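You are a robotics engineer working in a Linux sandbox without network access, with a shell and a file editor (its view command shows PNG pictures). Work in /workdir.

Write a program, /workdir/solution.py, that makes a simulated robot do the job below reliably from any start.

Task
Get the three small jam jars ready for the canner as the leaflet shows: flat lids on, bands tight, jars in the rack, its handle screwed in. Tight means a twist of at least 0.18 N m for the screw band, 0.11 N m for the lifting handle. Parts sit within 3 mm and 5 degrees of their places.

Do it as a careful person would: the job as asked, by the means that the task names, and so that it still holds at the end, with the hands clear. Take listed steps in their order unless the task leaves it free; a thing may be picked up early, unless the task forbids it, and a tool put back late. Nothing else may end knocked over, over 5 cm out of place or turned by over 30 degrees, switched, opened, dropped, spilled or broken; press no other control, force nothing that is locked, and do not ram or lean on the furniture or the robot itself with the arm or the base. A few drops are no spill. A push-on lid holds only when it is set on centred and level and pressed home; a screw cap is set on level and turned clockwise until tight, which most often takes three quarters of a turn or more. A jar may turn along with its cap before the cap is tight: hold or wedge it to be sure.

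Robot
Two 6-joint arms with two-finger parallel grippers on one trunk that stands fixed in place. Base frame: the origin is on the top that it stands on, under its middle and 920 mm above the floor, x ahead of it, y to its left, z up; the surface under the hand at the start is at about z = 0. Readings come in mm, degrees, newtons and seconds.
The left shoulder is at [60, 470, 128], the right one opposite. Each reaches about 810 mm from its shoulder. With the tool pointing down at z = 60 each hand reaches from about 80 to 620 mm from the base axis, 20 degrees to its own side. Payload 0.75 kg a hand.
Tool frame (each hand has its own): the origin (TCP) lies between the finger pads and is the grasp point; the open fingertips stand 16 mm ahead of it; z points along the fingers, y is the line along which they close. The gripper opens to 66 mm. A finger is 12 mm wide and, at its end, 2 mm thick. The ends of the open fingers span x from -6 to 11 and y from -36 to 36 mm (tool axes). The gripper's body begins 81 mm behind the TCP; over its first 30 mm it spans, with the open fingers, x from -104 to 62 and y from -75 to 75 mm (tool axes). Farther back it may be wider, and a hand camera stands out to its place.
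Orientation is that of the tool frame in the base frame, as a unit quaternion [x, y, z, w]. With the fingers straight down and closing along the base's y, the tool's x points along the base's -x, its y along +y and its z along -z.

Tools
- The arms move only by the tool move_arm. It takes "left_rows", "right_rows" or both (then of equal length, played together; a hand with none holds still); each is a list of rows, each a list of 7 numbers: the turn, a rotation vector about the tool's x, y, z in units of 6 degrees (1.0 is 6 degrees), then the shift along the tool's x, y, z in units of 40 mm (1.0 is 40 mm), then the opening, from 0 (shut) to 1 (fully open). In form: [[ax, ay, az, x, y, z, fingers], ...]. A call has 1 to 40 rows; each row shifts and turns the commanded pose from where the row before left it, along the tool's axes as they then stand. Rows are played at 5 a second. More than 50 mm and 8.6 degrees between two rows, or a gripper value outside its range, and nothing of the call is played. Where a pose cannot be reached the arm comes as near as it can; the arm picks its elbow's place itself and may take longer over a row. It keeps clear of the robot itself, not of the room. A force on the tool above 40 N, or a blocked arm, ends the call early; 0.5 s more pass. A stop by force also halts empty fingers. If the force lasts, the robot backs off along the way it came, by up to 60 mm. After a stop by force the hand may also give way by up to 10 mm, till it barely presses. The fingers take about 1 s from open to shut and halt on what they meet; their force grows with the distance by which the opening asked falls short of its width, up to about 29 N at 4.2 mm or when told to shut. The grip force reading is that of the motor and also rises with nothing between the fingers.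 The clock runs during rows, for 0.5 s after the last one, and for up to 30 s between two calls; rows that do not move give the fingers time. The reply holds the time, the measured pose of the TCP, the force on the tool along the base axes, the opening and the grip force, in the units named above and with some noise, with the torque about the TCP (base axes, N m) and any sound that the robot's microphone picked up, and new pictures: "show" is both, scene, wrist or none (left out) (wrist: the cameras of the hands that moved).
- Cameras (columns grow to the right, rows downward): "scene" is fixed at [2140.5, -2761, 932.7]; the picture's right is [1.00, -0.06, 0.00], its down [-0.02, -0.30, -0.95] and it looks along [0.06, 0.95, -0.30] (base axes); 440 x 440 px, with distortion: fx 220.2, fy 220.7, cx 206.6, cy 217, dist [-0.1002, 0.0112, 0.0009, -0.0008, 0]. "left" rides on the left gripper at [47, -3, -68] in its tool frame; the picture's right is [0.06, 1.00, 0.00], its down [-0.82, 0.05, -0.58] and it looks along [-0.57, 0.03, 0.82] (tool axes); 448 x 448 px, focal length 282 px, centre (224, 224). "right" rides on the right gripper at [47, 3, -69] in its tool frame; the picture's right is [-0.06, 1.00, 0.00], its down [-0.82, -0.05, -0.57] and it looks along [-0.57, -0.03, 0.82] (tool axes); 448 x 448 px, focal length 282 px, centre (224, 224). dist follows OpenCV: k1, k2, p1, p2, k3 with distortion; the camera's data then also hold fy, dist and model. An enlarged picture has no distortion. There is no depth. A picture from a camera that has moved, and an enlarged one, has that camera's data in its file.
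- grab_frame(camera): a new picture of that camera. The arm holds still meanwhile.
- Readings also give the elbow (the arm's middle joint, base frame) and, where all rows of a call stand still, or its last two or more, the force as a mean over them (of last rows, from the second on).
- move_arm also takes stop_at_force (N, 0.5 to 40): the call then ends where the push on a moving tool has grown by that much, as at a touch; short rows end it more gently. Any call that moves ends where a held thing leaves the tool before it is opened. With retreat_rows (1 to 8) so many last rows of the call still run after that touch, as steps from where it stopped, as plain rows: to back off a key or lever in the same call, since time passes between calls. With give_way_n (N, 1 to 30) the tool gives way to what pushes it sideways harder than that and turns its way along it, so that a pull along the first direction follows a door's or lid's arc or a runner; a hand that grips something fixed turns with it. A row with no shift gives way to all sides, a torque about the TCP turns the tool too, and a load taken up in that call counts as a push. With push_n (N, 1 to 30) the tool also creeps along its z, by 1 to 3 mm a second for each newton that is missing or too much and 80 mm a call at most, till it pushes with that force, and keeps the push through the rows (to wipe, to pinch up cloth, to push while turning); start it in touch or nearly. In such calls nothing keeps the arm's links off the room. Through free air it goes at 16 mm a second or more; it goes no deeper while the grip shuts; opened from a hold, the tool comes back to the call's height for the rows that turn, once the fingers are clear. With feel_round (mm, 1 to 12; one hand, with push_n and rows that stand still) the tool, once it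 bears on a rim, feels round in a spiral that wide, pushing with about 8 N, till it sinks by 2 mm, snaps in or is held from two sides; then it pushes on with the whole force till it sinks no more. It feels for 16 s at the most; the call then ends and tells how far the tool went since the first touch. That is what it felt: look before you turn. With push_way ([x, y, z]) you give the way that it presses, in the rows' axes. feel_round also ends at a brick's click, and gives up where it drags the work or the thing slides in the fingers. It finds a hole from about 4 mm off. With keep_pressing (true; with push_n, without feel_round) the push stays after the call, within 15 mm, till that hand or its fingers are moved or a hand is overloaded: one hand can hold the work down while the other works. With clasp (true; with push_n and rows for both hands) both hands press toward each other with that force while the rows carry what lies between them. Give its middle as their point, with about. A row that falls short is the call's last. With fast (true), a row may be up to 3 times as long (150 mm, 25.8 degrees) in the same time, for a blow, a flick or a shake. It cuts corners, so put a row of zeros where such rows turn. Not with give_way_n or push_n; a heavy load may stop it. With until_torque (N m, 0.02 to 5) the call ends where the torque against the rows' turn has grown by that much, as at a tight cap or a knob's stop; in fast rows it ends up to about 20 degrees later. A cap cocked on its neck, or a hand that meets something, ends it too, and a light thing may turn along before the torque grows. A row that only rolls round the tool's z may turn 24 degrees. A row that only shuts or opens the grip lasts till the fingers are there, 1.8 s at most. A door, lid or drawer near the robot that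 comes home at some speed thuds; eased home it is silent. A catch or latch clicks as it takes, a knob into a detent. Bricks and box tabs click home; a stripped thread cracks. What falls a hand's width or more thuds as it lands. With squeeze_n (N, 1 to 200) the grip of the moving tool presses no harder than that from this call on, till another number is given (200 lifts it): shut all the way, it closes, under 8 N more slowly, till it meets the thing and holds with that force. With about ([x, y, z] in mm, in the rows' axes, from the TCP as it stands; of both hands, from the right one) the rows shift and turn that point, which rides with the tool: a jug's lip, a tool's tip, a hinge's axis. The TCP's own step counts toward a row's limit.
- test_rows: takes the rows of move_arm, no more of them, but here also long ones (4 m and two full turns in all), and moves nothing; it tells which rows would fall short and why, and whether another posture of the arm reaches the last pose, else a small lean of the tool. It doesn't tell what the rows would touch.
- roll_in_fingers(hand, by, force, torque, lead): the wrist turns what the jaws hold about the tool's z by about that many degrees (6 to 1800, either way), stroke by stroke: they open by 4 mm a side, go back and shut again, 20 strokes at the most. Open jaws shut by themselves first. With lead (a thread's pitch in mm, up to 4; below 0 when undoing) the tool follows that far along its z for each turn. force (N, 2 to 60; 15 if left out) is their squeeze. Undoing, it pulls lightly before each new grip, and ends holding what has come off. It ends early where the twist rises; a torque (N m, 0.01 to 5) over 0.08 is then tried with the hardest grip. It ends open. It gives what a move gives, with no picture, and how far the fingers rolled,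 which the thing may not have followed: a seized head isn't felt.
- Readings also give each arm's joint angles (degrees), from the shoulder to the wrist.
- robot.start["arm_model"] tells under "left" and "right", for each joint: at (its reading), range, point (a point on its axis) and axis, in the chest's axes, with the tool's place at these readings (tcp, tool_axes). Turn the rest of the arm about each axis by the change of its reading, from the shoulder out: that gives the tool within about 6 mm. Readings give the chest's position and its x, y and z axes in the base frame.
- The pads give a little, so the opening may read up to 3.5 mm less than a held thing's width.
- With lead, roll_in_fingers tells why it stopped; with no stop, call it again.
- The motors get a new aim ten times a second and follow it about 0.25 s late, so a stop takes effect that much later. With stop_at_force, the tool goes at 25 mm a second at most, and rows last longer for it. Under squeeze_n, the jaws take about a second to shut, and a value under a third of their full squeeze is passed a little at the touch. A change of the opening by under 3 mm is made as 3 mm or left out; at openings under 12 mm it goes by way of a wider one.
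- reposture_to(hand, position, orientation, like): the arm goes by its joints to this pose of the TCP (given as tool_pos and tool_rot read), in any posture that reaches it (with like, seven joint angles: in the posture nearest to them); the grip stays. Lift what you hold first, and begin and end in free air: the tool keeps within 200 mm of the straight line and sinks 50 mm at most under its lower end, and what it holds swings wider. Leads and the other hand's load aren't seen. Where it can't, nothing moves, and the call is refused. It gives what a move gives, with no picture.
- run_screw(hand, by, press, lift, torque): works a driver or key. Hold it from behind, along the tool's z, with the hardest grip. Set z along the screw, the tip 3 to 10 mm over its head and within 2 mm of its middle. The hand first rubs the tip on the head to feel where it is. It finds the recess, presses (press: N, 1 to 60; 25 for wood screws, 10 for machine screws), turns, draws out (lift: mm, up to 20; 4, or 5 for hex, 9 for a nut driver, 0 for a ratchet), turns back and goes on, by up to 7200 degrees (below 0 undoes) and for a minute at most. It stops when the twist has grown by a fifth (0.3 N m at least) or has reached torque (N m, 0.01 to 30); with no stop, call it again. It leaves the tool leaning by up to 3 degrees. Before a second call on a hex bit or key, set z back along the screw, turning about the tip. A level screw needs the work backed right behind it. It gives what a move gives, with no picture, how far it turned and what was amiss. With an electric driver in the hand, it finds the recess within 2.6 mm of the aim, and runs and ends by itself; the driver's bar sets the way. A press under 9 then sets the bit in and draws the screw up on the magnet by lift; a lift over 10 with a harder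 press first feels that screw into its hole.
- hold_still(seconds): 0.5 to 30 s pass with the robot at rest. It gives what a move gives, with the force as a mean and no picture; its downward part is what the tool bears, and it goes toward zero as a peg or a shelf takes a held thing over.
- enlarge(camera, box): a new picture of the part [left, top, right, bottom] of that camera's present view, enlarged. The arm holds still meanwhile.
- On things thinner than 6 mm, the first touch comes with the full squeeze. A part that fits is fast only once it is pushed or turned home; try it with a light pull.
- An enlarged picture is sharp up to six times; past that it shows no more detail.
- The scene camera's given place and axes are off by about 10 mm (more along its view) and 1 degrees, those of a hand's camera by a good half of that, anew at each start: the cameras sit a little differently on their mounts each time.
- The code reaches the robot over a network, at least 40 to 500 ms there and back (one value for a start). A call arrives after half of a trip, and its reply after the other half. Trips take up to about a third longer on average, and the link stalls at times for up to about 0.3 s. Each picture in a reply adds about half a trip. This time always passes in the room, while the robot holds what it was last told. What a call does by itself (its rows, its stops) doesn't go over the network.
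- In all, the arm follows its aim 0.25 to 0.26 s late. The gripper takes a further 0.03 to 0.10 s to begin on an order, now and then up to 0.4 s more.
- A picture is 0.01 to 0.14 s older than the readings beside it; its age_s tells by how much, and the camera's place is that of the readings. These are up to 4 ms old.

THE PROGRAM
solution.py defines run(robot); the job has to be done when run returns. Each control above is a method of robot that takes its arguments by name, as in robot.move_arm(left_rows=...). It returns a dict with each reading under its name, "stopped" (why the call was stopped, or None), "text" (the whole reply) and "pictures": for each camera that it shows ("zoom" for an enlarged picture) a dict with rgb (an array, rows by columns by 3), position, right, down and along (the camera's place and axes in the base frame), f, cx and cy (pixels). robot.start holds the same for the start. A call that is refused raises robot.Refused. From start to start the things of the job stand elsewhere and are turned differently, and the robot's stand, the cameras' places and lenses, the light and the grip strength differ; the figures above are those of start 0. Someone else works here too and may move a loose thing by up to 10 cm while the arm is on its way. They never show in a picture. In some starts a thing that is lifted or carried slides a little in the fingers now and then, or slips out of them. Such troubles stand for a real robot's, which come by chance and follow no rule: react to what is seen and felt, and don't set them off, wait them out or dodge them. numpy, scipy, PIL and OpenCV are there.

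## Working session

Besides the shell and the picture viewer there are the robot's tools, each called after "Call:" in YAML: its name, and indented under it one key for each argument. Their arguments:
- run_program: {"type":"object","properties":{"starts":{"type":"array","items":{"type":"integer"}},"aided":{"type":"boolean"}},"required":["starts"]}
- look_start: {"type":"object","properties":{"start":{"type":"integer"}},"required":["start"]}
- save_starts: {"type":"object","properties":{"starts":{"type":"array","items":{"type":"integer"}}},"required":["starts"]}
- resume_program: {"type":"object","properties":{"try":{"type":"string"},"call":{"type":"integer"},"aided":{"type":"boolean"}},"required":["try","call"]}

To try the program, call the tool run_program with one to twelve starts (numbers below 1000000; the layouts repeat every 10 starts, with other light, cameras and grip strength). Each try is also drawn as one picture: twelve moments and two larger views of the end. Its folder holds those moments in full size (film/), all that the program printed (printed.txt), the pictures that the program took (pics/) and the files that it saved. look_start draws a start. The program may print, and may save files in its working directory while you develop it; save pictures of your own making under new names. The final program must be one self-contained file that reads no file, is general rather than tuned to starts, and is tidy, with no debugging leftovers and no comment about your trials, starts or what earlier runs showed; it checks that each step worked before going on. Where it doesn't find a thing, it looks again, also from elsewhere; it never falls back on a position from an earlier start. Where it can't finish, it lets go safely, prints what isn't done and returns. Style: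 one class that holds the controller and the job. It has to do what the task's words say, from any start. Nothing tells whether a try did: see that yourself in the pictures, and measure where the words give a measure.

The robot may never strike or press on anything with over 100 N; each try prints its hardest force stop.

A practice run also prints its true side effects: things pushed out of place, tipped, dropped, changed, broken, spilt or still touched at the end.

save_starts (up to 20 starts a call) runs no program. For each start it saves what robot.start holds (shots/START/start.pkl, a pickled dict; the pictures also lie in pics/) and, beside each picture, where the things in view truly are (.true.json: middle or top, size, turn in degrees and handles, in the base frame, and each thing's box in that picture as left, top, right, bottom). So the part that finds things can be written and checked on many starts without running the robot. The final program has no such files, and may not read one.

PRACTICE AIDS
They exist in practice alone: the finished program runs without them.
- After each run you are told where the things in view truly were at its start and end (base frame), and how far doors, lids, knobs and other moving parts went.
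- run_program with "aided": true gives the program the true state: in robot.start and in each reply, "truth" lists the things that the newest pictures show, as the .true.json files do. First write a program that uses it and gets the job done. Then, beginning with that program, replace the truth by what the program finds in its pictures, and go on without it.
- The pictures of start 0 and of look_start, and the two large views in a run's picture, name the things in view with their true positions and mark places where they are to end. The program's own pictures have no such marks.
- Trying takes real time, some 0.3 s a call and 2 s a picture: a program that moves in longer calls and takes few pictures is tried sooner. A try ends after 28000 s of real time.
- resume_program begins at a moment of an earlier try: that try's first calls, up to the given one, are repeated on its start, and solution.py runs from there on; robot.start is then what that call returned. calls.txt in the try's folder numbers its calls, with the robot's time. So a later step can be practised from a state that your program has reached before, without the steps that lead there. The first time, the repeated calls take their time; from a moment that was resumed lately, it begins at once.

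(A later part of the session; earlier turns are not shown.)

```bash
cd /workdir && cat src/a_geo.py src/b_kin.py src/c_cal.py
```

```text
"""Gets three jam jars ready for the canner: jars into the rack, lids, bands, lifting handle."""
import contextlib
import itertools
from types import SimpleNamespace

import cv2
import numpy as np
from scipy.spatial import Delaunay
from scipy.spatial.distance import cdist
from scipy.spatial.transform import Rotation

# Lengths are in mm, angles in radians; a pose is a 4 x 4 matrix in the base frame.
DEG = np.pi / 180
UP = np.array([0.0, 0.0, 1.0])
HANDS = ("left", "right")
OTHER = {"left": "right", "right": "left"}
FULL_OPENING = 66.0


# ---------------------------------------------------------------- geometry

def turn(vector):
    return cv2.Rodrigues(np.asarray(vector, float))[0]


def turn_vector(rotation):
    return Rotation.from_matrix(rotation).as_rotvec()


def pose(rotation, position):
    frame = np.eye(4)
    frame[:3, :3], frame[:3, 3] = rotation, position
    return frame


def inverse(frame):
    return pose(frame[:3, :3].T, -frame[:3, :3].T @ frame[:3, 3])


def apply(frame, points):
    return np.asarray(points) @ frame[:3, :3].T + frame[:3, 3]


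def shifted(frame, offset):
    return pose(frame[:3, :3], frame[:3, 3] + offset)


def nudged(frame, step):
    """The frame shifted by step[:3] and turned about its own origin by step[3:] (base axes)."""
    return pose(turn(step[3:]) @ frame[:3, :3], frame[:3, 3] + step[:3])


def difference(frame, reference):
    return np.r_[frame[:3, 3] - reference[:3, 3], turn_vector(frame[:3, :3] @ reference[:3, :3].T)]


def swung(frame, point, vector):
    """The frame turned about an axis through a point."""
    rotation = turn(vector)
    return pose(rotation, point - rotation @ point) @ frame


def unit(vector):
    return np.asarray(vector, float) / max(np.linalg.norm(vector), 1e-9)


def wrap(angle):
    return (angle + np.pi) % (2 * np.pi) - np.pi


def angle_between(a, b):
    return np.arctan2(np.linalg.norm(np.cross(a, b)), np.dot(a, b))


def turn_between(a, b):
    """Rotation vector of the shortest turn that takes direction a to direction b."""
    return unit(np.cross(a, b)) * angle_between(a, b)


def level(azimuth):
    return np.array([np.cos(azimuth), np.sin(azimuth), 0.0])


def azimuth_of(vector):
    return np.arctan2(vector[1], vector[0])


def pointing(azimuth, lean=0.0, roll=0.0):
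    """Fingers down, leaning out towards the azimuth; unrolled, the camera looks that way too."""
    return turn([0, 0, azimuth]) @ turn([0, -lean, 0]) @ np.diag([-1.0, 1, -1]) @ turn([0, 0, roll])


# ---------------------------------------------------------------- arm kinematics

JOINTS = [0, 1, 3, 4, 5, 6]
# An arm's errors: joint offsets, place of its foot, camera mount, sag of three joints by gravity.
OFFSETS, FOOT, MOUNT, SAG = slice(0, 6), slice(6, 12), slice(12, 18), slice(18, 21)
ERROR_SPREAD = np.r_[np.array([1.5, 1, 1, 5, 2.5, 1.5]) * DEG, [4, 4, 1.5], [0.3 * DEG] * 3,
                     [6, 6, 6], [1.5 * DEG] * 3, [0.4 * DEG] * 3]


def new_arm(start, hand):
    model = start["arm_model"][hand]
    chest = pose(Rotation.from_matrix(np.transpose(start["chest axes"])).as_matrix(),
                 start["chest position"])
    axes = np.array(model["axis"])[JOINTS] @ chest[:3, :3].T
    tool_axes = Rotation.from_matrix(np.transpose(model["tool_axes"])).as_matrix()
    arm = SimpleNamespace(
        at=np.array(model["at"])[JOINTS] * DEG, limits=np.array(model["range"])[JOINTS] * DEG,
        points=apply(chest, np.array(model["point"])[JOINTS]),
        axes=axes / np.linalg.norm(axes, axis=1)[:, None],
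        tool=chest @ pose(tool_axes, model["tcp"]), errors=np.zeros(len(ERROR_SPREAD)))
    arm.shoulder = arm.points[1]
    arm.mount = inverse(arm.tool) @ stated_camera(start["pictures"][hand])
    arm.lens, arm.frame_size = lens_of(start["pictures"][hand]), len(start["pictures"][hand]["rgb"])
    return arm


def chain(arm, joints):
    """Pose of the tool, and a point on and the direction of each joint's axis."""
    frame, points, axes = np.eye(4), [], []
    for point, axis, angle in zip(arm.points, arm.axes, joints - arm.at):
        points.append(frame[:3, :3] @ point + frame[:3, 3])
        axes.append(frame[:3, :3] @ axis)
        rotation = turn(axis * angle)
        frame = frame @ pose(rotation, point - rotation @ point)
    return frame @ arm.tool, np.array(points), np.array(axes)


def gravity_levers(arm, joints):
    """How far the hand's weight acts from each joint's axis, in forearm lengths."""
    tool, points, axes = chain(arm, joints)
    return np.cross(axes, apply(tool, [0, 0, -110]) - points)[:, 2] / 300


def true_tool(arm, joints, errors=None):
    """Where the tool really is at these joint readings."""
    errors = arm.errors if errors is None else errors
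    bent = joints + errors[OFFSETS]
    bent[[1, 2, 4]] += errors[SAG] * gravity_levers(arm, joints)[[1, 2, 4]]
    tool = swung(chain(arm, bent)[0], arm.shoulder, errors[FOOT][3:])
    return shifted(tool, errors[FOOT][:3])


def true_mount(arm, errors=None):
    return nudged(arm.mount, (arm.errors if errors is None else errors)[MOUNT])


def joints_for(arm, target, guess, as_read=False):
    """Joint readings that put the tool at the target, or None where it is out of reach."""
    joints = np.array(guess, float)
    weights = np.array([1, 1, 1, 200, 200, 200.0])
    for _ in range(40):
        tool, points, axes = chain(arm, joints)
        miss = weights * difference(target, tool if as_read else true_tool(arm, joints))
        if np.abs(miss).max() < 0.02:
            return joints
        slope = weights[:, None] * np.vstack([np.cross(axes, tool[:3, 3] - points).T, axes.T])
        step = np.linalg.solve(slope.T @ slope + 9 * np.eye(6), slope.T @ miss)
        joints = np.clip(joints + step * min(1, 0.4 / np.abs(step).max()), *arm.limits.T)
    return None


def posture_for(arm, target):
    """Rough joint readings for a tool pose, with elbow up and wrist bent down, or None."""
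    elbow, wrist = arm.points[2] - arm.shoulder, arm.points[4] - arm.shoulder
    wanted = apply(target @ inverse(arm.tool), arm.points[4]) - arm.shoulder
    upper, fore = np.linalg.norm(elbow), np.linalg.norm(wrist - elbow)
    if not 150 < np.linalg.norm(wanted) < upper + fore - 8:
        return None

    def angles(reach):
        span = np.linalg.norm(reach)
        rise = np.arcsin(reach[2] / span) + np.arccos((upper ** 2 + span ** 2 - fore ** 2) / (2 * upper * span))
        return np.array([azimuth_of(reach), rise, np.arccos((upper ** 2 + fore ** 2 - span ** 2) / (2 * upper * fore))])

    joints = np.r_[wrap(arm.at[:3] + angles(wrist) - angles(wanted)), 0, 0, 0]
    joints[0] = wrap(arm.at[0] + arm.axes[0, 2] * (azimuth_of(wanted) - azimuth_of(wrist)))
    straight, _, axes = chain(arm, joints)
    basis = np.c_[axes[3], axes[4], np.cross(axes[3], axes[4])]
    rest = basis.T @ target[:3, :3] @ straight[:3, :3].T @ basis
    joints[3:] = (np.arctan2(rest[1, 0], -rest[2, 0]), np.arccos(np.clip(rest[0, 0], -1, 1)),
                  np.arctan2(rest[0, 1], rest[0, 2]) * np.sign(axes[3] @ axes[5]))
    return joints - arm.errors[OFFSETS]


def strain(arm, target):
    """How awkward a tool pose is for the arm; infinite where it cannot be worked in."""
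    joints = posture_for(arm, target)
    if joints is None:
        return np.inf
    spare = np.minimum(joints - arm.limits[:, 0], arm.limits[:, 1] - joints).min()
    if spare < 5 * DEG or joints[4] < 15 * DEG or abs(joints[3]) > 135 * DEG:
        return np.inf
    return (np.exp(-spare / (10 * DEG)) + np.exp((25 * DEG - joints[2]) / (9 * DEG))
            + np.exp((15 * DEG - joints[4]) / (12 * DEG)) + 0.3 * joints[3] ** 2 + 0.03 * joints[5] ** 2)


def downwards(arm):
    """Change of the joint commands that adds a straight push down, for a mm of the tool's way."""
    tool, points, axes = chain(arm, arm.joints)
    levers = np.cross(axes, tool[:3, 3] - points)[:, 2]
    return -levers / (levers @ levers)


def clockwise(arm):
    """The joint motion that rolls a tool that points down clockwise, seen from above."""
    return np.eye(6)[5] * np.sign(arm.axes[5] @ arm.tool[:3, 2])


# ---------------------------------------------------------------- cameras and self-calibration

MAP_CORNER, MAP_SIZE = np.array([-200.0, -620.0]), (780, 1240)    # the top, at 1 pixel a mm


def stated_camera(picture):
    axes = np.transpose([picture["right"], picture["down"], picture["along"]])
    return pose(Rotation.from_matrix(axes).as_matrix(), picture["position"])


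def lens_of(picture):
    return np.array([[picture["f"], 0, picture["cx"] - 0.5], [0, picture["f"], picture["cy"] - 0.5], [0, 0, 1]])


def project(view, points):
    local = apply(inverse(view.camera), points) @ view.lens.T
    return local[..., :2] / np.maximum(local[..., 2:], 1e-3)


def rays(view, pixels):
    pixels = np.asarray(pixels, float)
    flat = np.concatenate([pixels, np.ones(pixels.shape[:-1] + (1,))], -1)
    return flat @ np.linalg.inv(view.lens).T @ view.camera[:3, :3].T


def on_plane(view, pixels, height):
    ray, eye = rays(view, pixels), view.camera[:3, 3]
    return eye + ray * (height - eye[2]) / ray[..., 2:]


def from_above(view, image, height, corner, size, scale=1.0):
    """The image as a map of the level plane at that height: columns along x, rows along y."""
    to_camera = inverse(view.camera)[:3] @ np.array(
        [[scale, 0, corner[0]], [0, scale, corner[1]], [0, 0, height], [0, 0, 1]])
    flat = cv2.warpPerspective(image, view.lens @ to_camera, size,
                               flags=cv2.INTER_LINEAR | cv2.WARP_INVERSE_MAP)
    depth = (to_camera[2, 0] * np.arange(size[0]) + to_camera[2, 2]
             + to_camera[2, 1] * np.arange(size[1])[:, None])
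    flat[depth <= 0] = 0
    return flat


def speckle_map(view):
    """The top's grain as this view shows it from above, and where that is usable."""
    grey = cv2.cvtColor(view.rgb, cv2.COLOR_RGB2GRAY).astype(np.float32)
    lit = cv2.GaussianBlur(grey, (0, 0), 2) > 0.3 * np.percentile(grey, 75)
    lit = cv2.erode(lit.astype(np.uint8), np.ones((7, 7)), borderValue=0)
    flat = from_above(view, np.log(grey + 10), 0, MAP_CORNER, MAP_SIZE)
    flat = cv2.GaussianBlur(flat, (0, 0), 0.8) - cv2.GaussianBlur(flat, (0, 0), 4)
    flat /= np.sqrt(cv2.GaussianBlur(flat * flat, (0, 0), 6)) + 0.01
    near = np.zeros(MAP_SIZE[::-1], np.uint8)
    eye = view.camera[:3, 3]
    cv2.circle(near, tuple(int(c) for c in eye[:2] - MAP_CORNER), int(1.25 * eye[2]), 1, -1)
    usable = cv2.erode(from_above(view, lit, 0, MAP_CORNER, MAP_SIZE) & near, np.ones((21, 21)))
    return np.clip(128 + 45 * flat, 0, 255).astype(np.uint8), usable


def grain_matches(views, rough):
    """Pixel pairs that show the same spot of the top: by features if rough, else by tracking."""
    maps = [speckle_map(view) for view in views]
    if rough:
        sift = cv2.SIFT_create(2000)
        features = [sift.detectAndCompute(*flat) for flat in maps]
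    matches = []
    for i, j in zip(*np.tril_indices(len(views), -1)):
        common = (maps[i][1] & maps[j][1])[::16, ::16]
        if common.sum() < (40 if rough else 15):
            continue
        if rough:
            a, b = feature_pairs(features[i], features[j])
        else:
            a = 16 * np.argwhere(common)[::1 + common.sum() // 120, ::-1].astype(np.float32)
            b, found, misfit = cv2.calcOpticalFlowPyrLK(maps[i][0], maps[j][0], a.copy(), None,
                                                        winSize=(23, 23), maxLevel=0)
            good = (found[:, 0] > 0) & (misfit[:, 0] < 26) & (np.linalg.norm(a - b, axis=1) < 2.5)
            a, b = a[good], b[good]
        if len(a) >= 10:
            matches.append((i, j, *(project(views[k], np.c_[p + MAP_CORNER, np.zeros(len(p))])
                                    for k, p in ((i, a), (j, b)))))
    return matches


def feature_pairs(first, second):
    if min(len(first[0]), len(second[0])) < 15:
        return [], []
    pairs = np.array([first[0][best.queryIdx].pt + second[0][best.trainIdx].pt for best, other
                      in cv2.BFMatcher().knnMatch(first[1], second[1], k=2)
                      if best.distance < 0.8 * other.distance]).reshape(-1, 4)
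    pairs = pairs[np.linalg.norm(pairs[:, :2] - pairs[:, 2:], axis=1) < 130]
    if len(pairs) < 15:
        return [], []
    mapping, agree = cv2.findHomography(pairs[:, :2], pairs[:, 2:], cv2.RANSAC, 1.5)
    if mapping is None or agree.sum() < 15:
        return [], []
    pairs = pairs[agree[:, 0] > 0]
    pairs = pairs[::1 + len(pairs) // 60]
    return pairs[:, :2], pairs[:, 2:]


def transfer(first, second, pixels):
    """Where spots of the top in the first view fall in the second, and the slope of that
    against a nudge of either camera."""
    spots = on_plane(first, pixels, 0)
    ray, sight = spots - first.camera[:3, 3], spots - second.camera[:3, 3]
    to_image = second.lens @ second.camera[:3, :3].T
    image = sight @ to_image.T
    seen = image[:, :2] / image[:, 2:]
    by_spot = (to_image[:2] - seen[:, :, None] * to_image[2]) / image[:, 2, None, None]
    by_eye = by_spot.copy()
    by_eye[:, :, 2] -= np.einsum("nak,nk->na", by_spot, ray) / ray[:, 2:]
    return seen, np.concatenate([by_eye, np.cross(ray[:, None], by_eye),
                                 -by_spot, -np.cross(sight[:, None], by_spot)], 2)


def adjust(arms, views, matches, tolerances):
    """Fits both arms' errors, and a little slack for each view, to the matches.
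    Returns for each view how many of its matches agree."""
    count, size = len(views), len(ERROR_SPREAD)
    spread = np.r_[ERROR_SPREAD, ERROR_SPREAD, np.tile([0.15] * 3 + [0.025 * DEG] * 3, count)]
    state = np.r_[arms["left"].errors, arms["right"].errors, np.zeros(6 * count)]
    for tolerance in tolerances:
        chain_rule = np.c_[np.zeros((6 * count, 2 * size)), np.eye(6 * count)]
        for k, view in enumerate(views):
            arm, first = arms[view.hand], size * HANDS.index(view.hand)
            tried = state[first:first + size] + np.vstack([np.zeros(size), 0.01 * np.diag(ERROR_SPREAD)])
            cameras = [true_tool(arm, view.joints, e) @ true_mount(arm, e) for e in tried]
            chain_rule[6 * k:6 * k + 6, first:first + size] = np.transpose(
                [difference(camera, cameras[0]) for camera in cameras[1:]]) / (0.01 * ERROR_SPREAD)
            view.camera = nudged(cameras[0], state[2 * size + 6 * k:][:6])
        normal, pull, support = np.zeros((6 * count, 6 * count)), np.zeros(6 * count), np.zeros(count)
        for i, j, first_pixels, second_pixels in matches:
            seen, slope = transfer(views[i], views[j], first_pixels)
            miss = seen - second_pixels
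            distance = np.linalg.norm(miss, axis=1)
            weighted = slope * (6 / (1 + (distance / tolerance) ** 2) ** 2)[:, None, None]
            both = np.r_[6 * i:6 * i + 6, 6 * j:6 * j + 6]
            normal[np.ix_(both, both)] += weighted.reshape(-1, 12).T @ slope.reshape(-1, 12)
            pull[both] += weighted.reshape(-1, 12).T @ miss.ravel()
            support[[i, j]] += np.sum(distance < 0.6)
        state -= np.linalg.solve(chain_rule.T @ normal @ chain_rule + np.diag(spread ** -2),
                                 chain_rule.T @ pull + state / spread ** 2)
    arms["left"].errors, arms["right"].errors = state[:size], state[size:2 * size]
    return support
```

```bash
cd /workdir && cat src/d_room.py src/e_fit.py src/f_find.py
```

```text
# ---------------------------------------------------------------- the parts, and room for the hands

# A part's frame has its origin in the middle of its foot and z along its axis.
CUP_SPOTS = [48 * level(k * 120 * DEG) for k in range(3)]
RACK_FLOOR, CUP_RIM, BOSS_TOP, STUD_TOP = 8.0, 30.0, 24.0, 33.0
JAM_LEVEL, BOARD_TOP, POST_TOP = 68.0, 10.0, 24.0
DISCS = ("lid", "band")
WORK_AREA = np.array([[-70.0, -540.0], [460.0, 540.0]])    # the leaflet stands before or behind it
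# The bulk of each thing as cylinders: middle of the foot, radius, height.
BULK = {
    "jar": [(0, 0, 0, 28, 60), (0, 0, 60, 24.3, 16)],
    "lid": [(0, 0, 0, 24.6, 4)],
    "band": [(0, 0, 0, 28.4, 15)],
    "closed jar": [(0, 0, -66, 28, 66), (0, 0, 0, 28.4, 15)],    # goes by the frame of its band
    "handle": [(0, 0, 0, 6.5, 101), (0, 0, 101, 15.7, 28)],
    "rack": [(0, 0, 0, 85, 7.6), (0, 0, 0, 9, BOSS_TOP)] + [(*spot, 34, CUP_RIM) for spot in CUP_SPOTS],
    "lid post": [(0, 0, -14, 13, 14)],
    "handle holder": [(0, 0, 0, 14.2, 30)],
    "trunk": [(0, 0, 0, 55, 20), (0, 0, 0, 48, 105), (-10, 0, 105, 25, 60), (-35, 0, 165, 25, 500)],
    "arm foot": [(0, 0, 0, 105, 15), (0, 0, 0, 62, 80), (0, 0, 80, 54, 100)],
}
HEIGHT = {kind: pieces[-1][2] + pieces[-1][4] for kind, pieces in BULK.items()}


def solids_of(kind, frame):
    """Cylinders in the base frame as rows of foot, axis, radius and height."""
    return np.array([[*apply(frame, piece[:3]), *frame[:3, 2], *piece[3:]] for piece in BULK[kind]])


def distance_to(solids, points):
    """Each point's distance to the nearest solid; negative inside one."""
    feet, axes = solids[:, :3], solids[:, 3:6]
    along = points @ axes.T - np.sum(feet * axes, 1)
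    across = np.sqrt(np.maximum(cdist(points, feet, "sqeuclidean") - along ** 2, 0)) - solids[:, 6]
    beyond = np.maximum(along - solids[:, 7], -along)
    outside = np.hypot(np.maximum(across, 0), np.maximum(beyond, 0))
    return (outside + np.minimum(np.maximum(across, beyond), 0)).min(1, initial=500)


def hidden(solids, points, eye):
    """Which points have a solid between them and the eye."""
    sight = eye - points
    length = np.linalg.norm(sight, axis=1)[:, None]
    shares = np.minimum(np.r_[2:30:4, 30:200:10] / length, 1)
    samples = points[:, None] + shares[:, :, None] * sight[:, None]
    return (distance_to(solids, samples.reshape(-1, 3)).reshape(shares.shape) < -0.5).any(1)


def off_boards(boards, points):
    """Level distance of each point to the nearest board; negative over one."""
    gaps = [(np.abs(apply(inverse(frame), points)[:, :2]) - half).max(1) for frame, half in boards]
    return np.min(gaps + [np.full(len(points), 500)], 0)


def ground_height(boards, point):
    return BOARD_TOP * (off_boards(boards, np.array([point]))[0] < 0)


def box_skin(*ranges):
    grid = np.stack(np.meshgrid(*(np.linspace(low, high, 2 + (high - low) // 20) for low, high in ranges)), -1)
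    grid = grid.reshape(-1, 3)
    return grid[np.any((grid == grid.min(0)) | (grid == grid.max(0)), 1)]


# Points of a hand in its tool frame, each with the distance that it keeps from things.
HAND_BODY = np.vstack(
    [np.pad(box_skin(*box), ((0, 0), (0, 1)), constant_values=7) for box in (
        ((-32, 32), (-75, 75), (-100, -75)), ((25, 66), (-25, 25), (-111, -62)),
        ((-104, -32), (-50, 50), (-140, -95)))] + [[0, 0, z, 48] for z in range(-220, -120, 20)])


def hand_points(opening):
    fingers = [[x * (6 + 14 * share), side * (opening / 2 + y * (2 + 33 * share)), 16 - 71 * share, 1.5 + 3 * share]
               for share in np.linspace(0, 1, 8) for side in (-1, 1) for x in (-1, 0, 1) for y in (0, 1)]
    return np.vstack([fingers, HAND_BODY])


def load_points(kind, held):
    """Points of a held part in the tool frame, as for the hand."""
    rims = [radius * level(angle) + (z + rise) * UP for _, _, z, radius, height in BULK[kind]
            for rise in (0, height / 2, height) for angle in np.arange(10) * np.pi / 5]
    return np.c_[apply(held, rims), np.full(len(rims), 3)]


def arm_points(arm, joints, local):
    """The hand's points and the forearm's in the base frame, with their distances."""
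    _, (_, _, elbow, _, wrist, _), _ = chain(arm, joints)
    return np.vstack([np.c_[apply(true_tool(arm, joints), local[:, :3]), local[:, 3]],
                      np.c_[np.linspace(wrist, elbow, 10), np.full(10, 55)]])


def gaps_in(room, points):
    """How much more than its distance each point has to spare."""
    spots, (x, _, z, margin) = points[:, :3], points.T
    ground = np.minimum(z, np.maximum(z - BOARD_TOP, off_boards(room.boards, spots)))
    leaflet = 0.94 * (np.minimum(x - WORK_AREA[0, 0], WORK_AREA[1, 0] - x) + 0.36 * z)
    gaps = np.min([distance_to(room.solids, spots), 2.5 * ground - 1.5 * np.maximum(margin - 1.5, 0),
                   np.maximum(leaflet, z - 270)], 0) - margin
    if len(room.other) and np.linalg.norm(room.other[:, :3].mean(0) - spots.mean(0)) < 520:
        gaps = np.minimum(gaps, (cdist(spots, room.other[:, :3]) - room.other[:, 3]).min(1) - margin)
    return gaps


# ---------------------------------------------------------------- fitting parts to pictures

# Edges are circles as (x, y, z, radius, weight, seen). The two letters tell what is seen of one
# from over it and from under it: all, the near half, the far half, or nothing.
# Walls are (radius, low, high, weight). The middle is the height of what is seen best, the size
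# a radius that takes in the edges.
SHAPES = {
    "jar": SimpleNamespace(
        edges=[(0, 0, JAM_LEVEL, 21.4, 1.5, "an"), (0, 0, 0.8, 27.6, 0.7, "na"), (0, 0, 73.5, 24.2, 0.4, "fn")],
        walls=[(28, 4, 54, 1)], middle=50, size=50),
    "lid": SimpleNamespace(
        edges=[(0, 0, 3.8, 24.6, 1, "a-"), (0, 0, 4, 9.4, 1, "a-"),
               (0, 0, 2, 24.6, 1, "-a"), (0, 0, 2, 20.3, 0.5, "-a"), (0, 0, 0, 19, 0.5, "-a")],
        walls=[], middle=3, size=25),
    "band": SimpleNamespace(
        edges=[(0, 0, 15, 19.9, 1.5, "a-"), (0, 0, 15, 26.9, 0.6, "a-"), (0, 0, 13.8, 28.4, 0.8, "an"),
               (0, 0, 0, 28.4, 0.7, "na"), (0, 0, 0, 26.2, 1, "-a"), (0, 0, 12.7, 19.9, 1.2, "-a")],
        walls=[(28.4, 2, 12, 1)], middle=10, size=30),
    "handle": SimpleNamespace(
        edges=[(0, 0, 129, 10.8, 1.5, "an"), (0, 0, 124, 15.6, 0.3, "an"), (0, 0, 105.5, 15.6, 0.3, "na"),
               (0, 0, 0, 6.9, 1.2, "na"), (0, 0, 12, 6.9, 0.6, "nn")],
        walls=[(6.9, 1, 12, 1.5), (5, 20, 95, 1.2), (15.5, 106, 122, 0.4)], middle=112, size=75),
    "rack": SimpleNamespace(
        edges=[(0, 0, 7.6, 84.7, 0.7, "a-"), (0, 0, BOSS_TOP, 9, 1, "a-")]
        + [(*spot[:2], CUP_RIM, radius, 1, "a-") for spot in CUP_SPOTS for radius in (32, 34)]
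        + [(*spot[:2], RACK_FLOOR, 29, 0.7, "f-") for spot in CUP_SPOTS]
        + [(*(-58 / 48 * spot[:2]), 7.6, 9.1, 1, "a-") for spot in CUP_SPOTS], walls=[], middle=20, size=88),
}
SHAPES["closed jar"] = SHAPES["band"]
NOTHING = np.zeros((0, 8))


def outline(kind, frame, eye):
    """Points on a part's visible edges, with the edges' directions and weights."""
    eye, rows = apply(inverse(frame), eye), []
    for x, y, z, radius, weight, seen in SHAPES[kind].edges:
        angles = np.linspace(0, 2 * np.pi, int(np.clip(2.4 * radius, 30, 90)), endpoint=False)
        outward = np.c_[np.cos(angles), np.sin(angles), 0 * angles]
        rim = [x, y, z] + radius * outward
        near = np.sum((eye - rim) * outward, 1) >= 0
        letter = seen[0] if eye[2] > z + 15 else seen[1] if eye[2] < z - 15 else "n"
        shown = near & (letter in "an") | ~near & (letter in "af")
        rows.append(np.c_[rim, np.cross(UP, outward), np.full(len(rim), weight)][shown])
    for radius, low, high, weight in SHAPES[kind].walls:
        for side in (-1, 1) * int(np.hypot(*eye[:2]) > 1.3 * radius):
            angle = azimuth_of(eye) + side * np.arccos(radius / np.hypot(*eye[:2]))
            rows.append([[*(radius * level(angle) + z * UP), *UP, weight] for z in np.arange(low, high, 2.5)])
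    rows = np.vstack(rows)
    if kind == "handle":
        rows = rows[(rows[:, 2] > 100) | ~hidden(solids_of(kind, np.eye(4))[-1:], rows[:, :3], eye)]
    return apply(frame, rows[:, :3]), rows[:, 3:6] @ frame[:3, :3].T, rows[:, 6]


def mask_out(view, corners):
    """Marks what lies between these points of the tool frame as not free."""
    pixels = np.clip(project(view, apply(view.tool, corners)), -2e4, 2e4)
    cv2.fillConvexPoly(view.free, cv2.convexHull(pixels.astype(np.int32)), 0)


def prepare(view):
    """Adds the log tones and the mask of the pixels that the hand's own fingers leave free."""
    view.tones = np.log(view.rgb.astype(np.float32) + 25)
    view.free = np.ones(view.rgb.shape[:2], np.uint8)
    for side in (-1, 1):
        mask_out(view, [[x, side * (view.opening / 2 + y), z] for z, width, thickness in ((17, 7, 4), (-40, 19, 31))
                        for x in (-width, width) for y in (-1, thickness)])
    return view


def edge_profiles(view, kind, frame, reach, screens):
    """For each outline point, how strong an edge lies at each distance across it (in steps of
    about a pixel), and how far a nudge of the part moves the point that way."""
    eye = view.camera[:3, 3]
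    points, tangents, weights = outline(kind, frame, eye)
    if len(points) < 12:
        return None
    pixels = project(view, points)
    along = project(view, points + 0.01 * tangents) - pixels
    along /= np.linalg.norm(along, axis=1)[:, None] + 1e-12
    across = along[:, ::-1] * [1, -1]
    shown = cv2.remap(view.free, pixels[None].astype(np.float32), None, cv2.INTER_NEAREST)[0] > 0
    shown &= (points - eye) @ view.camera[:3, 2] > 20
    if len(screens) and shown.any():
        shown[shown] = ~hidden(screens, points[shown], eye)
    if shown.sum() < 12:
        return None
    points, pixels, along, across = points[shown], pixels[shown], along[shown], across[shown]
    slope = np.stack([np.sum((project(view, points + 0.01 * axis) - pixels) * across, 1) / 0.01
                      for axis in np.eye(3)], 1)
    per_mm = np.median(np.linalg.norm(slope, axis=1))
    step = max(0.5, reach * per_mm / 30)
    tones = cv2.GaussianBlur(view.tones, (0, 0), max(0.6, 0.7 * step))
    spots = pixels[:, None] + step * np.arange(-31, 32)[:, None] * across[:, None]
    strip = sum(cv2.remap(tones, (spots + k * max(1, 0.5 * per_mm) * along[:, None]).astype(np.float32),
                          None, cv2.INTER_LINEAR, borderMode=cv2.BORDER_REPLICATE) for k in range(-2, 3)) / 5
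    change = np.linalg.norm(strip[:, 2:] - strip[:, :-2], axis=2) / min(step, 1)
    ridge = np.maximum(change - 0.8 * cv2.blur(change, (9, 1)), 0)
    return SimpleNamespace(strength=ridge / (ridge + 0.06), points=points, slope=slope / step,
                           weights=weights[shown], share=weights[shown].sum() / weights.sum())


def edge_value(edges, steps, blur):
    """Mean edge strength under the outline after each of these steps, less their unlikeliness."""
    table = cv2.GaussianBlur(edges.strength, (0, 1), blur, sigmaY=1e-3)
    table[:, [0, -1]] = table.mean()
    spots = np.clip(np.rint(steps @ edges.slope.T + 30), 0, 60).astype(int)
    return table[np.arange(len(table)), spots] @ edges.weights - 0.003 * np.sum((steps + edges.state) ** 2, 1)


def climb(edges, step):
    """Draws the outline on to the edges near it. Returns the value reached and the step."""
    for width in (3, 2.5, 2, 2, 1.5, 1.5, 1.2, 1.2, 1.2, 1.2):
        miss = np.arange(-30, 31) - (edges.slope @ step)[:, None]
        near = edges.strength ** 2 * np.exp(-0.5 * (miss / width) ** 2)
        gain = 150 * edges.weights / (near.sum(1) + 0.05 * width) / width ** 2
        step = step + np.linalg.solve(edges.slope.T * (gain * near.sum(1)) @ edges.slope + np.eye(6),
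                                      1.3 * edges.slope.T @ (gain * np.sum(near * miss, 1)) - step - edges.state)
    return edge_value(edges, step[None], 0.6)[0], step


def fit_part(views, kind, guess, shift_spread, turn_spread, screens=NOTHING, axes=np.eye(3), pivot=None):
    """Fits a part's edges to the views, where the screens do not hide them. The spreads say how
    far it may be from the guess, along and about the axes. Returns its frame and a score."""
    spread = np.zeros((6, 6))
    spread[:3, :3], spread[3:, 3:] = axes * shift_spread, axes * turn_spread
    middle = pose(np.eye(3), (SHAPES[kind].middle if pivot is None else pivot) * UP)
    state, frame = np.zeros(6), guess
    reach = 2.2 * max(shift_spread) + 25 * max(turn_spread) + 2
    draws = np.random.default_rng(0).normal(size=(1500, 6))
    for stage, reach in enumerate([reach, max(reach / 3, 2.5), 2.0, 1.5]):
        profiles = [p for p in (edge_profiles(view, kind, frame, reach, screens) for view in views) if p]
        if not profiles:
            return guess, 0.0
        strength, points, slope, weights = (np.concatenate([getattr(p, name) for p in profiles])
                                            for name in ("strength", "points", "slope", "weights"))
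        slope = np.c_[slope, np.cross(points - (frame @ middle)[:3, 3], slope)] @ spread
        edges = SimpleNamespace(strength=strength, slope=slope, weights=weights / weights.sum(), state=state)
        starts = np.zeros((1, 6))
        if stage < 2:
            scatter = np.linalg.inv(np.eye(6) + slope.T @ slope / len(slope) / 8 ** 2)
            starts = np.vstack([starts, draws @ np.linalg.cholesky(scatter).T])
            starts = starts[np.argsort(-edge_value(edges, starts, 1.5))[:4]]
        score, step = max((climb(edges, start) for start in starts), key=lambda result: result[0])
        state = state + step
        frame = nudged(guess @ middle, spread @ state) @ inverse(middle)
    return frame, score * min(1, 4 * max(p.share for p in profiles))


def aimed(kind, frame, axis):
    """The part's frame turned about its middle, so that its axis points that way."""
    middle = apply(frame, SHAPES[kind].middle * UP)
    if np.dot(frame[:3, 2], axis) < 0:
        frame = swung(frame, middle, np.pi * frame[:3, 0])
    return swung(frame, middle, turn_between(frame[:3, 2], axis))


def cone(tilt, count):
    return [UP * np.cos(tilt * DEG) + level(angle) * np.sin(tilt * DEG) for angle in np.arange(count) * 2 * np.pi / count]


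def best_of(fits):
    return max(fits, key=lambda fit: fit[1])


def closer_fit(views, kind, guess, screens, anyhow=False):
    """The best fit near the guess, or lying anyhow at that spot. A part is taken to be
    level, or to lie level, unless a tilt fits clearly better."""
    def fitted(axis, tilt, doubt, start=guess):
        start = aimed(kind, start, axis)
        shift = [3, 3, 6 if kind == "jar" and abs(axis[2]) < 0.7 else 3]
        frame, score = fit_part(views, kind, start, shift, [*tilt, 0], screens, slope_axes(start))
        return frame, score - doubt

    if kind == "rack":
        return fit_part(views, kind, guess, [3, 3, 1], [0.003, 0.003, 0.05], screens)
    axes = [guess[:3, 2]] + [-guess[:3, 2]] * (kind in DISCS)
    if abs(guess[2, 2]) > 0.7 and kind != "handle":
        axes += [np.sign(guess[2, 2]) * axis for axis in cone(13, 5)]
    if anyhow:
        axes += [face * axis for face in (1, -1) for tilt, count in ((0, 1), (20, 6), (42, 10), (64, 14), (85, 16))
                 for axis in cone(tilt, count)]
    frame, score = best_of(fitted(axis, (0.1, 0.1), 0.03 + 0.03 * (axis @ guess[:3, 2] < 0.9)) for axis in axes)
    axis = frame[:3, 2]
    if abs(axis[2]) > 0.7:
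        return best_of([(frame, score), fitted(np.sign(axis[2]) * UP, (0.003, 0.003), 0, frame)])
    return best_of([(frame, score), fitted(unit(axis * [1, 1, 0]), (0.003, 0.1), 0, frame)])


def slope_axes(frame):
    """A level axis across the part, a second one across it, and its own axis, as columns."""
    across = level(azimuth_of(frame[:3, 2]) + np.pi / 2)
    return np.c_[across, np.cross(frame[:3, 2], across), frame[:3, 2]]


# ---------------------------------------------------------------- finding parts

CELL = 1.5
GRID = WORK_AREA[0] - 30, tuple(int(count) for count in (np.ptp(WORK_AREA, axis=0) + 60) / CELL)


def colours(view):
    """How jam-coloured, how red and how smooth each pixel is, from 0 to 1."""
    red, green, blue = cv2.split(cv2.GaussianBlur(np.log(view.rgb.astype(np.float32) + 6), (0, 0), 1))
    purple, warm = (tone - np.median(tone[view.free > 0]) for tone in (red + blue - 2 * green, red - green))
    grey = view.tones.mean(2)
    grain = np.abs(cv2.GaussianBlur(grey, (0, 0), 0.8) - cv2.GaussianBlur(grey, (0, 0), 2.5))
    grain = cv2.medianBlur(np.clip(grain * 2000, 0, 255).astype(np.uint8), 9).astype(np.float32)
    bright = red - np.median(red[view.free > 0])
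    return np.clip(cv2.merge([purple / 0.25 - 0.3, np.minimum(warm / 0.3 - 1, bright / 0.3 + 1.5),
                              1 - grain / float(np.percentile(grain[view.free > 0], 70) + 1)]), 0, 1)


def sight_weight(view, height):
    """How well a view shows each cell of a level plane."""
    (corner, size), eye = GRID, view.camera[:3, 3]
    x, y = (np.float32(corner[k] - eye[k]) + CELL * np.arange(size[k], dtype=np.float32) for k in (0, 1))
    drop = float(max(eye[2] - height, 1))
    steepness = drop ** 2 / (drop ** 2 + x ** 2 + y[:, None] ** 2)
    return steepness ** 2 * from_above(view, view.free, height, *GRID, CELL)


def colour_map(views, channel, height, power):
    """For each cell, how well the views agree on one of the colours there at that height."""
    total, seen = 0.0, 0.1 ** power
    for view in views:
        if not hasattr(view, "colours"):
            view.colours = colours(view)
        weight = sight_weight(view, height) ** (power / 2)
        total = total + weight * from_above(view, view.colours[..., channel], height, *GRID, CELL)
        seen = seen + weight
    return total / seen


def ring_maps(views, patterns, height):
    """For each set of radii and each cell, how well the views agree on such circles round it at that height."""
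    across, seen = np.zeros((2, *GRID[1][::-1]), np.float32), 0.0
    for view in views:
        weight = sight_weight(view, height)
        flat = cv2.GaussianBlur(from_above(view, view.tones, height, *GRID, CELL), (0, 0), 0.7)
        dx, dy = (cv2.Sobel(flat, -1, *order) / 8 for order in ((1, 0), (0, 1)))
        xx, yy, xy = (cv2.transform(a * b, np.ones((1, 3))) for a, b in ((dx, dx), (dy, dy), (dx, dy)))
        across += np.array([xx - yy, 2 * xy]) * cv2.erode(weight, np.ones((5, 5))) / (xx + yy + 0.02 ** 2)
        seen = seen + weight
    maps = []
    for radii in patterns:
        span = int(max(radii) / CELL) + 3
        y, x = CELL * np.mgrid[-span:span + 1, -span:span + 1]
        rings = [np.exp(-0.5 * ((np.hypot(x, y) - radius) / 1.1) ** 2) for radius in radii]
        rings = sum(ring / ring.sum() for ring in rings) / len(rings)
        total = sum(cv2.filter2D(field, -1, rings * wave(2 * np.arctan2(y, x)))
                    for field, wave in zip(across, (np.cos, np.sin)))
        maps.append(total / (cv2.filter2D(seen, -1, rings) + 0.15))
    return np.array(maps)


def cell_of(point):
    return tuple(int(round(value)) for value in (np.asarray(point[:2]) - GRID[0]) / CELL)


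def peaks(score, floor, count, spacing, taken=NOTHING):
    """Where the map's summits lie that are above the floor and not on a solid, best first."""
    score, found = score.copy(), []
    for solid in taken:
        cv2.circle(score, cell_of(solid), int((solid[6] + 18) / CELL), 0, -1)
    while score.max() > floor and len(found) < count:
        row, column = np.unravel_index(score.argmax(), score.shape)
        found.append(np.r_[GRID[0] + CELL * np.array([column, row]), 0])
        cv2.circle(score, cell_of(found[-1]), int(spacing / CELL), 0, -1)
    return found


def best_views(views, point, count=5):
    """The views that show a point best."""
    def worth(view):
        sight = point - view.camera[:3, 3]
        spots = project(view, point + 20 * np.array([level(angle) for angle in np.arange(6) * np.pi / 3]))
        free = cv2.remap(view.free, spots[None].astype(np.float32), None, cv2.INTER_NEAREST).mean()
        return free * (sight @ view.camera[:3, 2] > 0) * -sight[2] / (sight @ sight)
    return sorted(views, key=worth, reverse=True)[:count]


def find_boards(views, taken):
    """The two boards, as the large smooth patches on the speckled top: frames and half sizes."""
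    smooth = (colour_map(views, 2, BOARD_TOP / 2, 4) > 0.7).astype(np.uint8)
    for solid in taken:
        cv2.circle(smooth, cell_of(solid), int((solid[6] + 12) / CELL), 0, -1)
    smooth = cv2.morphologyEx(cv2.morphologyEx(smooth, cv2.MORPH_OPEN, np.ones((3, 3))), cv2.MORPH_CLOSE, np.ones((11, 11)))
    boards = []
    for contour in cv2.findContours(smooth, cv2.RETR_EXTERNAL, cv2.CHAIN_APPROX_SIMPLE)[0]:
        middle, size, angle = cv2.minAreaRect(contour)
        middle = GRID[0] + CELL * np.array(middle)
        if min(size) * CELL > 110 and np.all((WORK_AREA[0] + 90 < middle) & (middle < WORK_AREA[1] - 90)):
            boards.append((pose(turn(angle * DEG * UP), [*middle, 0]), np.array(size) * CELL / 2 + 6))
    return boards


def lying(kind, middle, azimuth):
    """The frame of a part on its side, with the middle of its axis at that point."""
    rotation = turn(azimuth * UP) @ turn([0, np.pi / 2, 0])
    return pose(rotation, middle - rotation[:, 2] * HEIGHT[kind] / 2)


def find_rack(views, taken, yaw):
    """The rack's frame, turned as near to the given yaw as its three cups allow, and its score."""
    fits = []
    for spot in peaks(ring_maps(views, [(84.7,)], 7.6)[0], 0.05, 3, 60, taken):
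        near = best_views(views, spot, 4)
        fits += [fit_part(near, "rack", pose(turn((yaw + step * DEG) * UP), spot), [2, 2, 0.5], [0, 0, 0.12])
                 for step in (-45, -15, 15, 45)]
    return max(fits, key=lambda fit: fit[1], default=(None, 0))


def summits(maps, heights, floor, count, spacing, taken):
    """The peaks of maps for several heights, each at the height where it is strongest."""
    return [spot + heights[np.argmax(maps[(slice(None), *cell_of(spot)[::-1])])] * UP
            for spot in peaks(maps.max(0), floor, count, spacing, taken)]


def guesses(views, kind, boards, taken):
    """Frames in which a loose part of this kind may be, a list for each likely spot."""
    def about(middle, axes):
        return [aimed(kind, pose(np.eye(3), middle - SHAPES[kind].middle * UP), axis) for axis in axes]

    def patches(colour, heights, blur):
        return np.array([cv2.GaussianBlur(colour_map(views, colour, height, 1), (0, 0), blur) for height in heights])

    if kind == "handle":
        heights = (16, 40, 70, 100, 122, 140)
        return [about(spot, [UP] if spot[2] > 110 else cone(85, 18) + cone(45, 12) * int(spot[2] > 50))
                for spot in summits(patches(1, heights, 5), heights, 0.15, 4, 40, taken)]
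    if kind == "jar":
        heights = JAM_LEVEL + np.array([1, 6, 11])
        mouths = np.array([ring_maps(views, [(21.4, 24.5)], height)[0] for height in heights])
        mouths = summits(mouths, heights, 0.25, 8, 40, taken)
        return [[pose(np.eye(3), mouth - JAM_LEVEL * UP) for mouth in mouths if np.hypot(*(mouth - spot)[:2]) < 30]
                + [lying(kind, spot + (ground_height(boards, spot) + 28) * UP, angle * DEG) for angle in range(0, 360, 30)]
                for spot in peaks(patches(0, [30], 9)[0], 0.3, 5, 55, taken)]
    patterns, top = ([(9.4, 24.6), (19.5, 24.6)], 1) if kind == "lid" else ([(19.9, 28), (27.4,)], 5)
    heights = (3, 8, 13, 18, 23, 28, 33, 87, 96)
    maps = np.array([ring_maps(views, patterns, height).max(0) for height in heights])
    return [about(spot - top * UP, [UP, -UP]) for spot in summits(maps, heights, 0.2, 16, 25, taken)]


def find_loose(views, kind, boards, taken):
    """All that looks like a loose part of this kind, as (score, kind, frame)."""
    found = []
    for frames in guesses(views, kind, boards, taken):
        near = best_views(views, apply(frames[0], SHAPES[kind].middle * UP))
        frame, score = best_of(fit_part(near, kind, frame, [3, 3, 3], [0.13, 0.13, 0], axes=frame[:3, :3])
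                               for frame in frames)
        if np.all((WORK_AREA[0] + 12 < frame[:2, 3]) & (frame[:2, 3] < WORK_AREA[1] - 10)):
            found.append((score, kind, frame))
    return found
```

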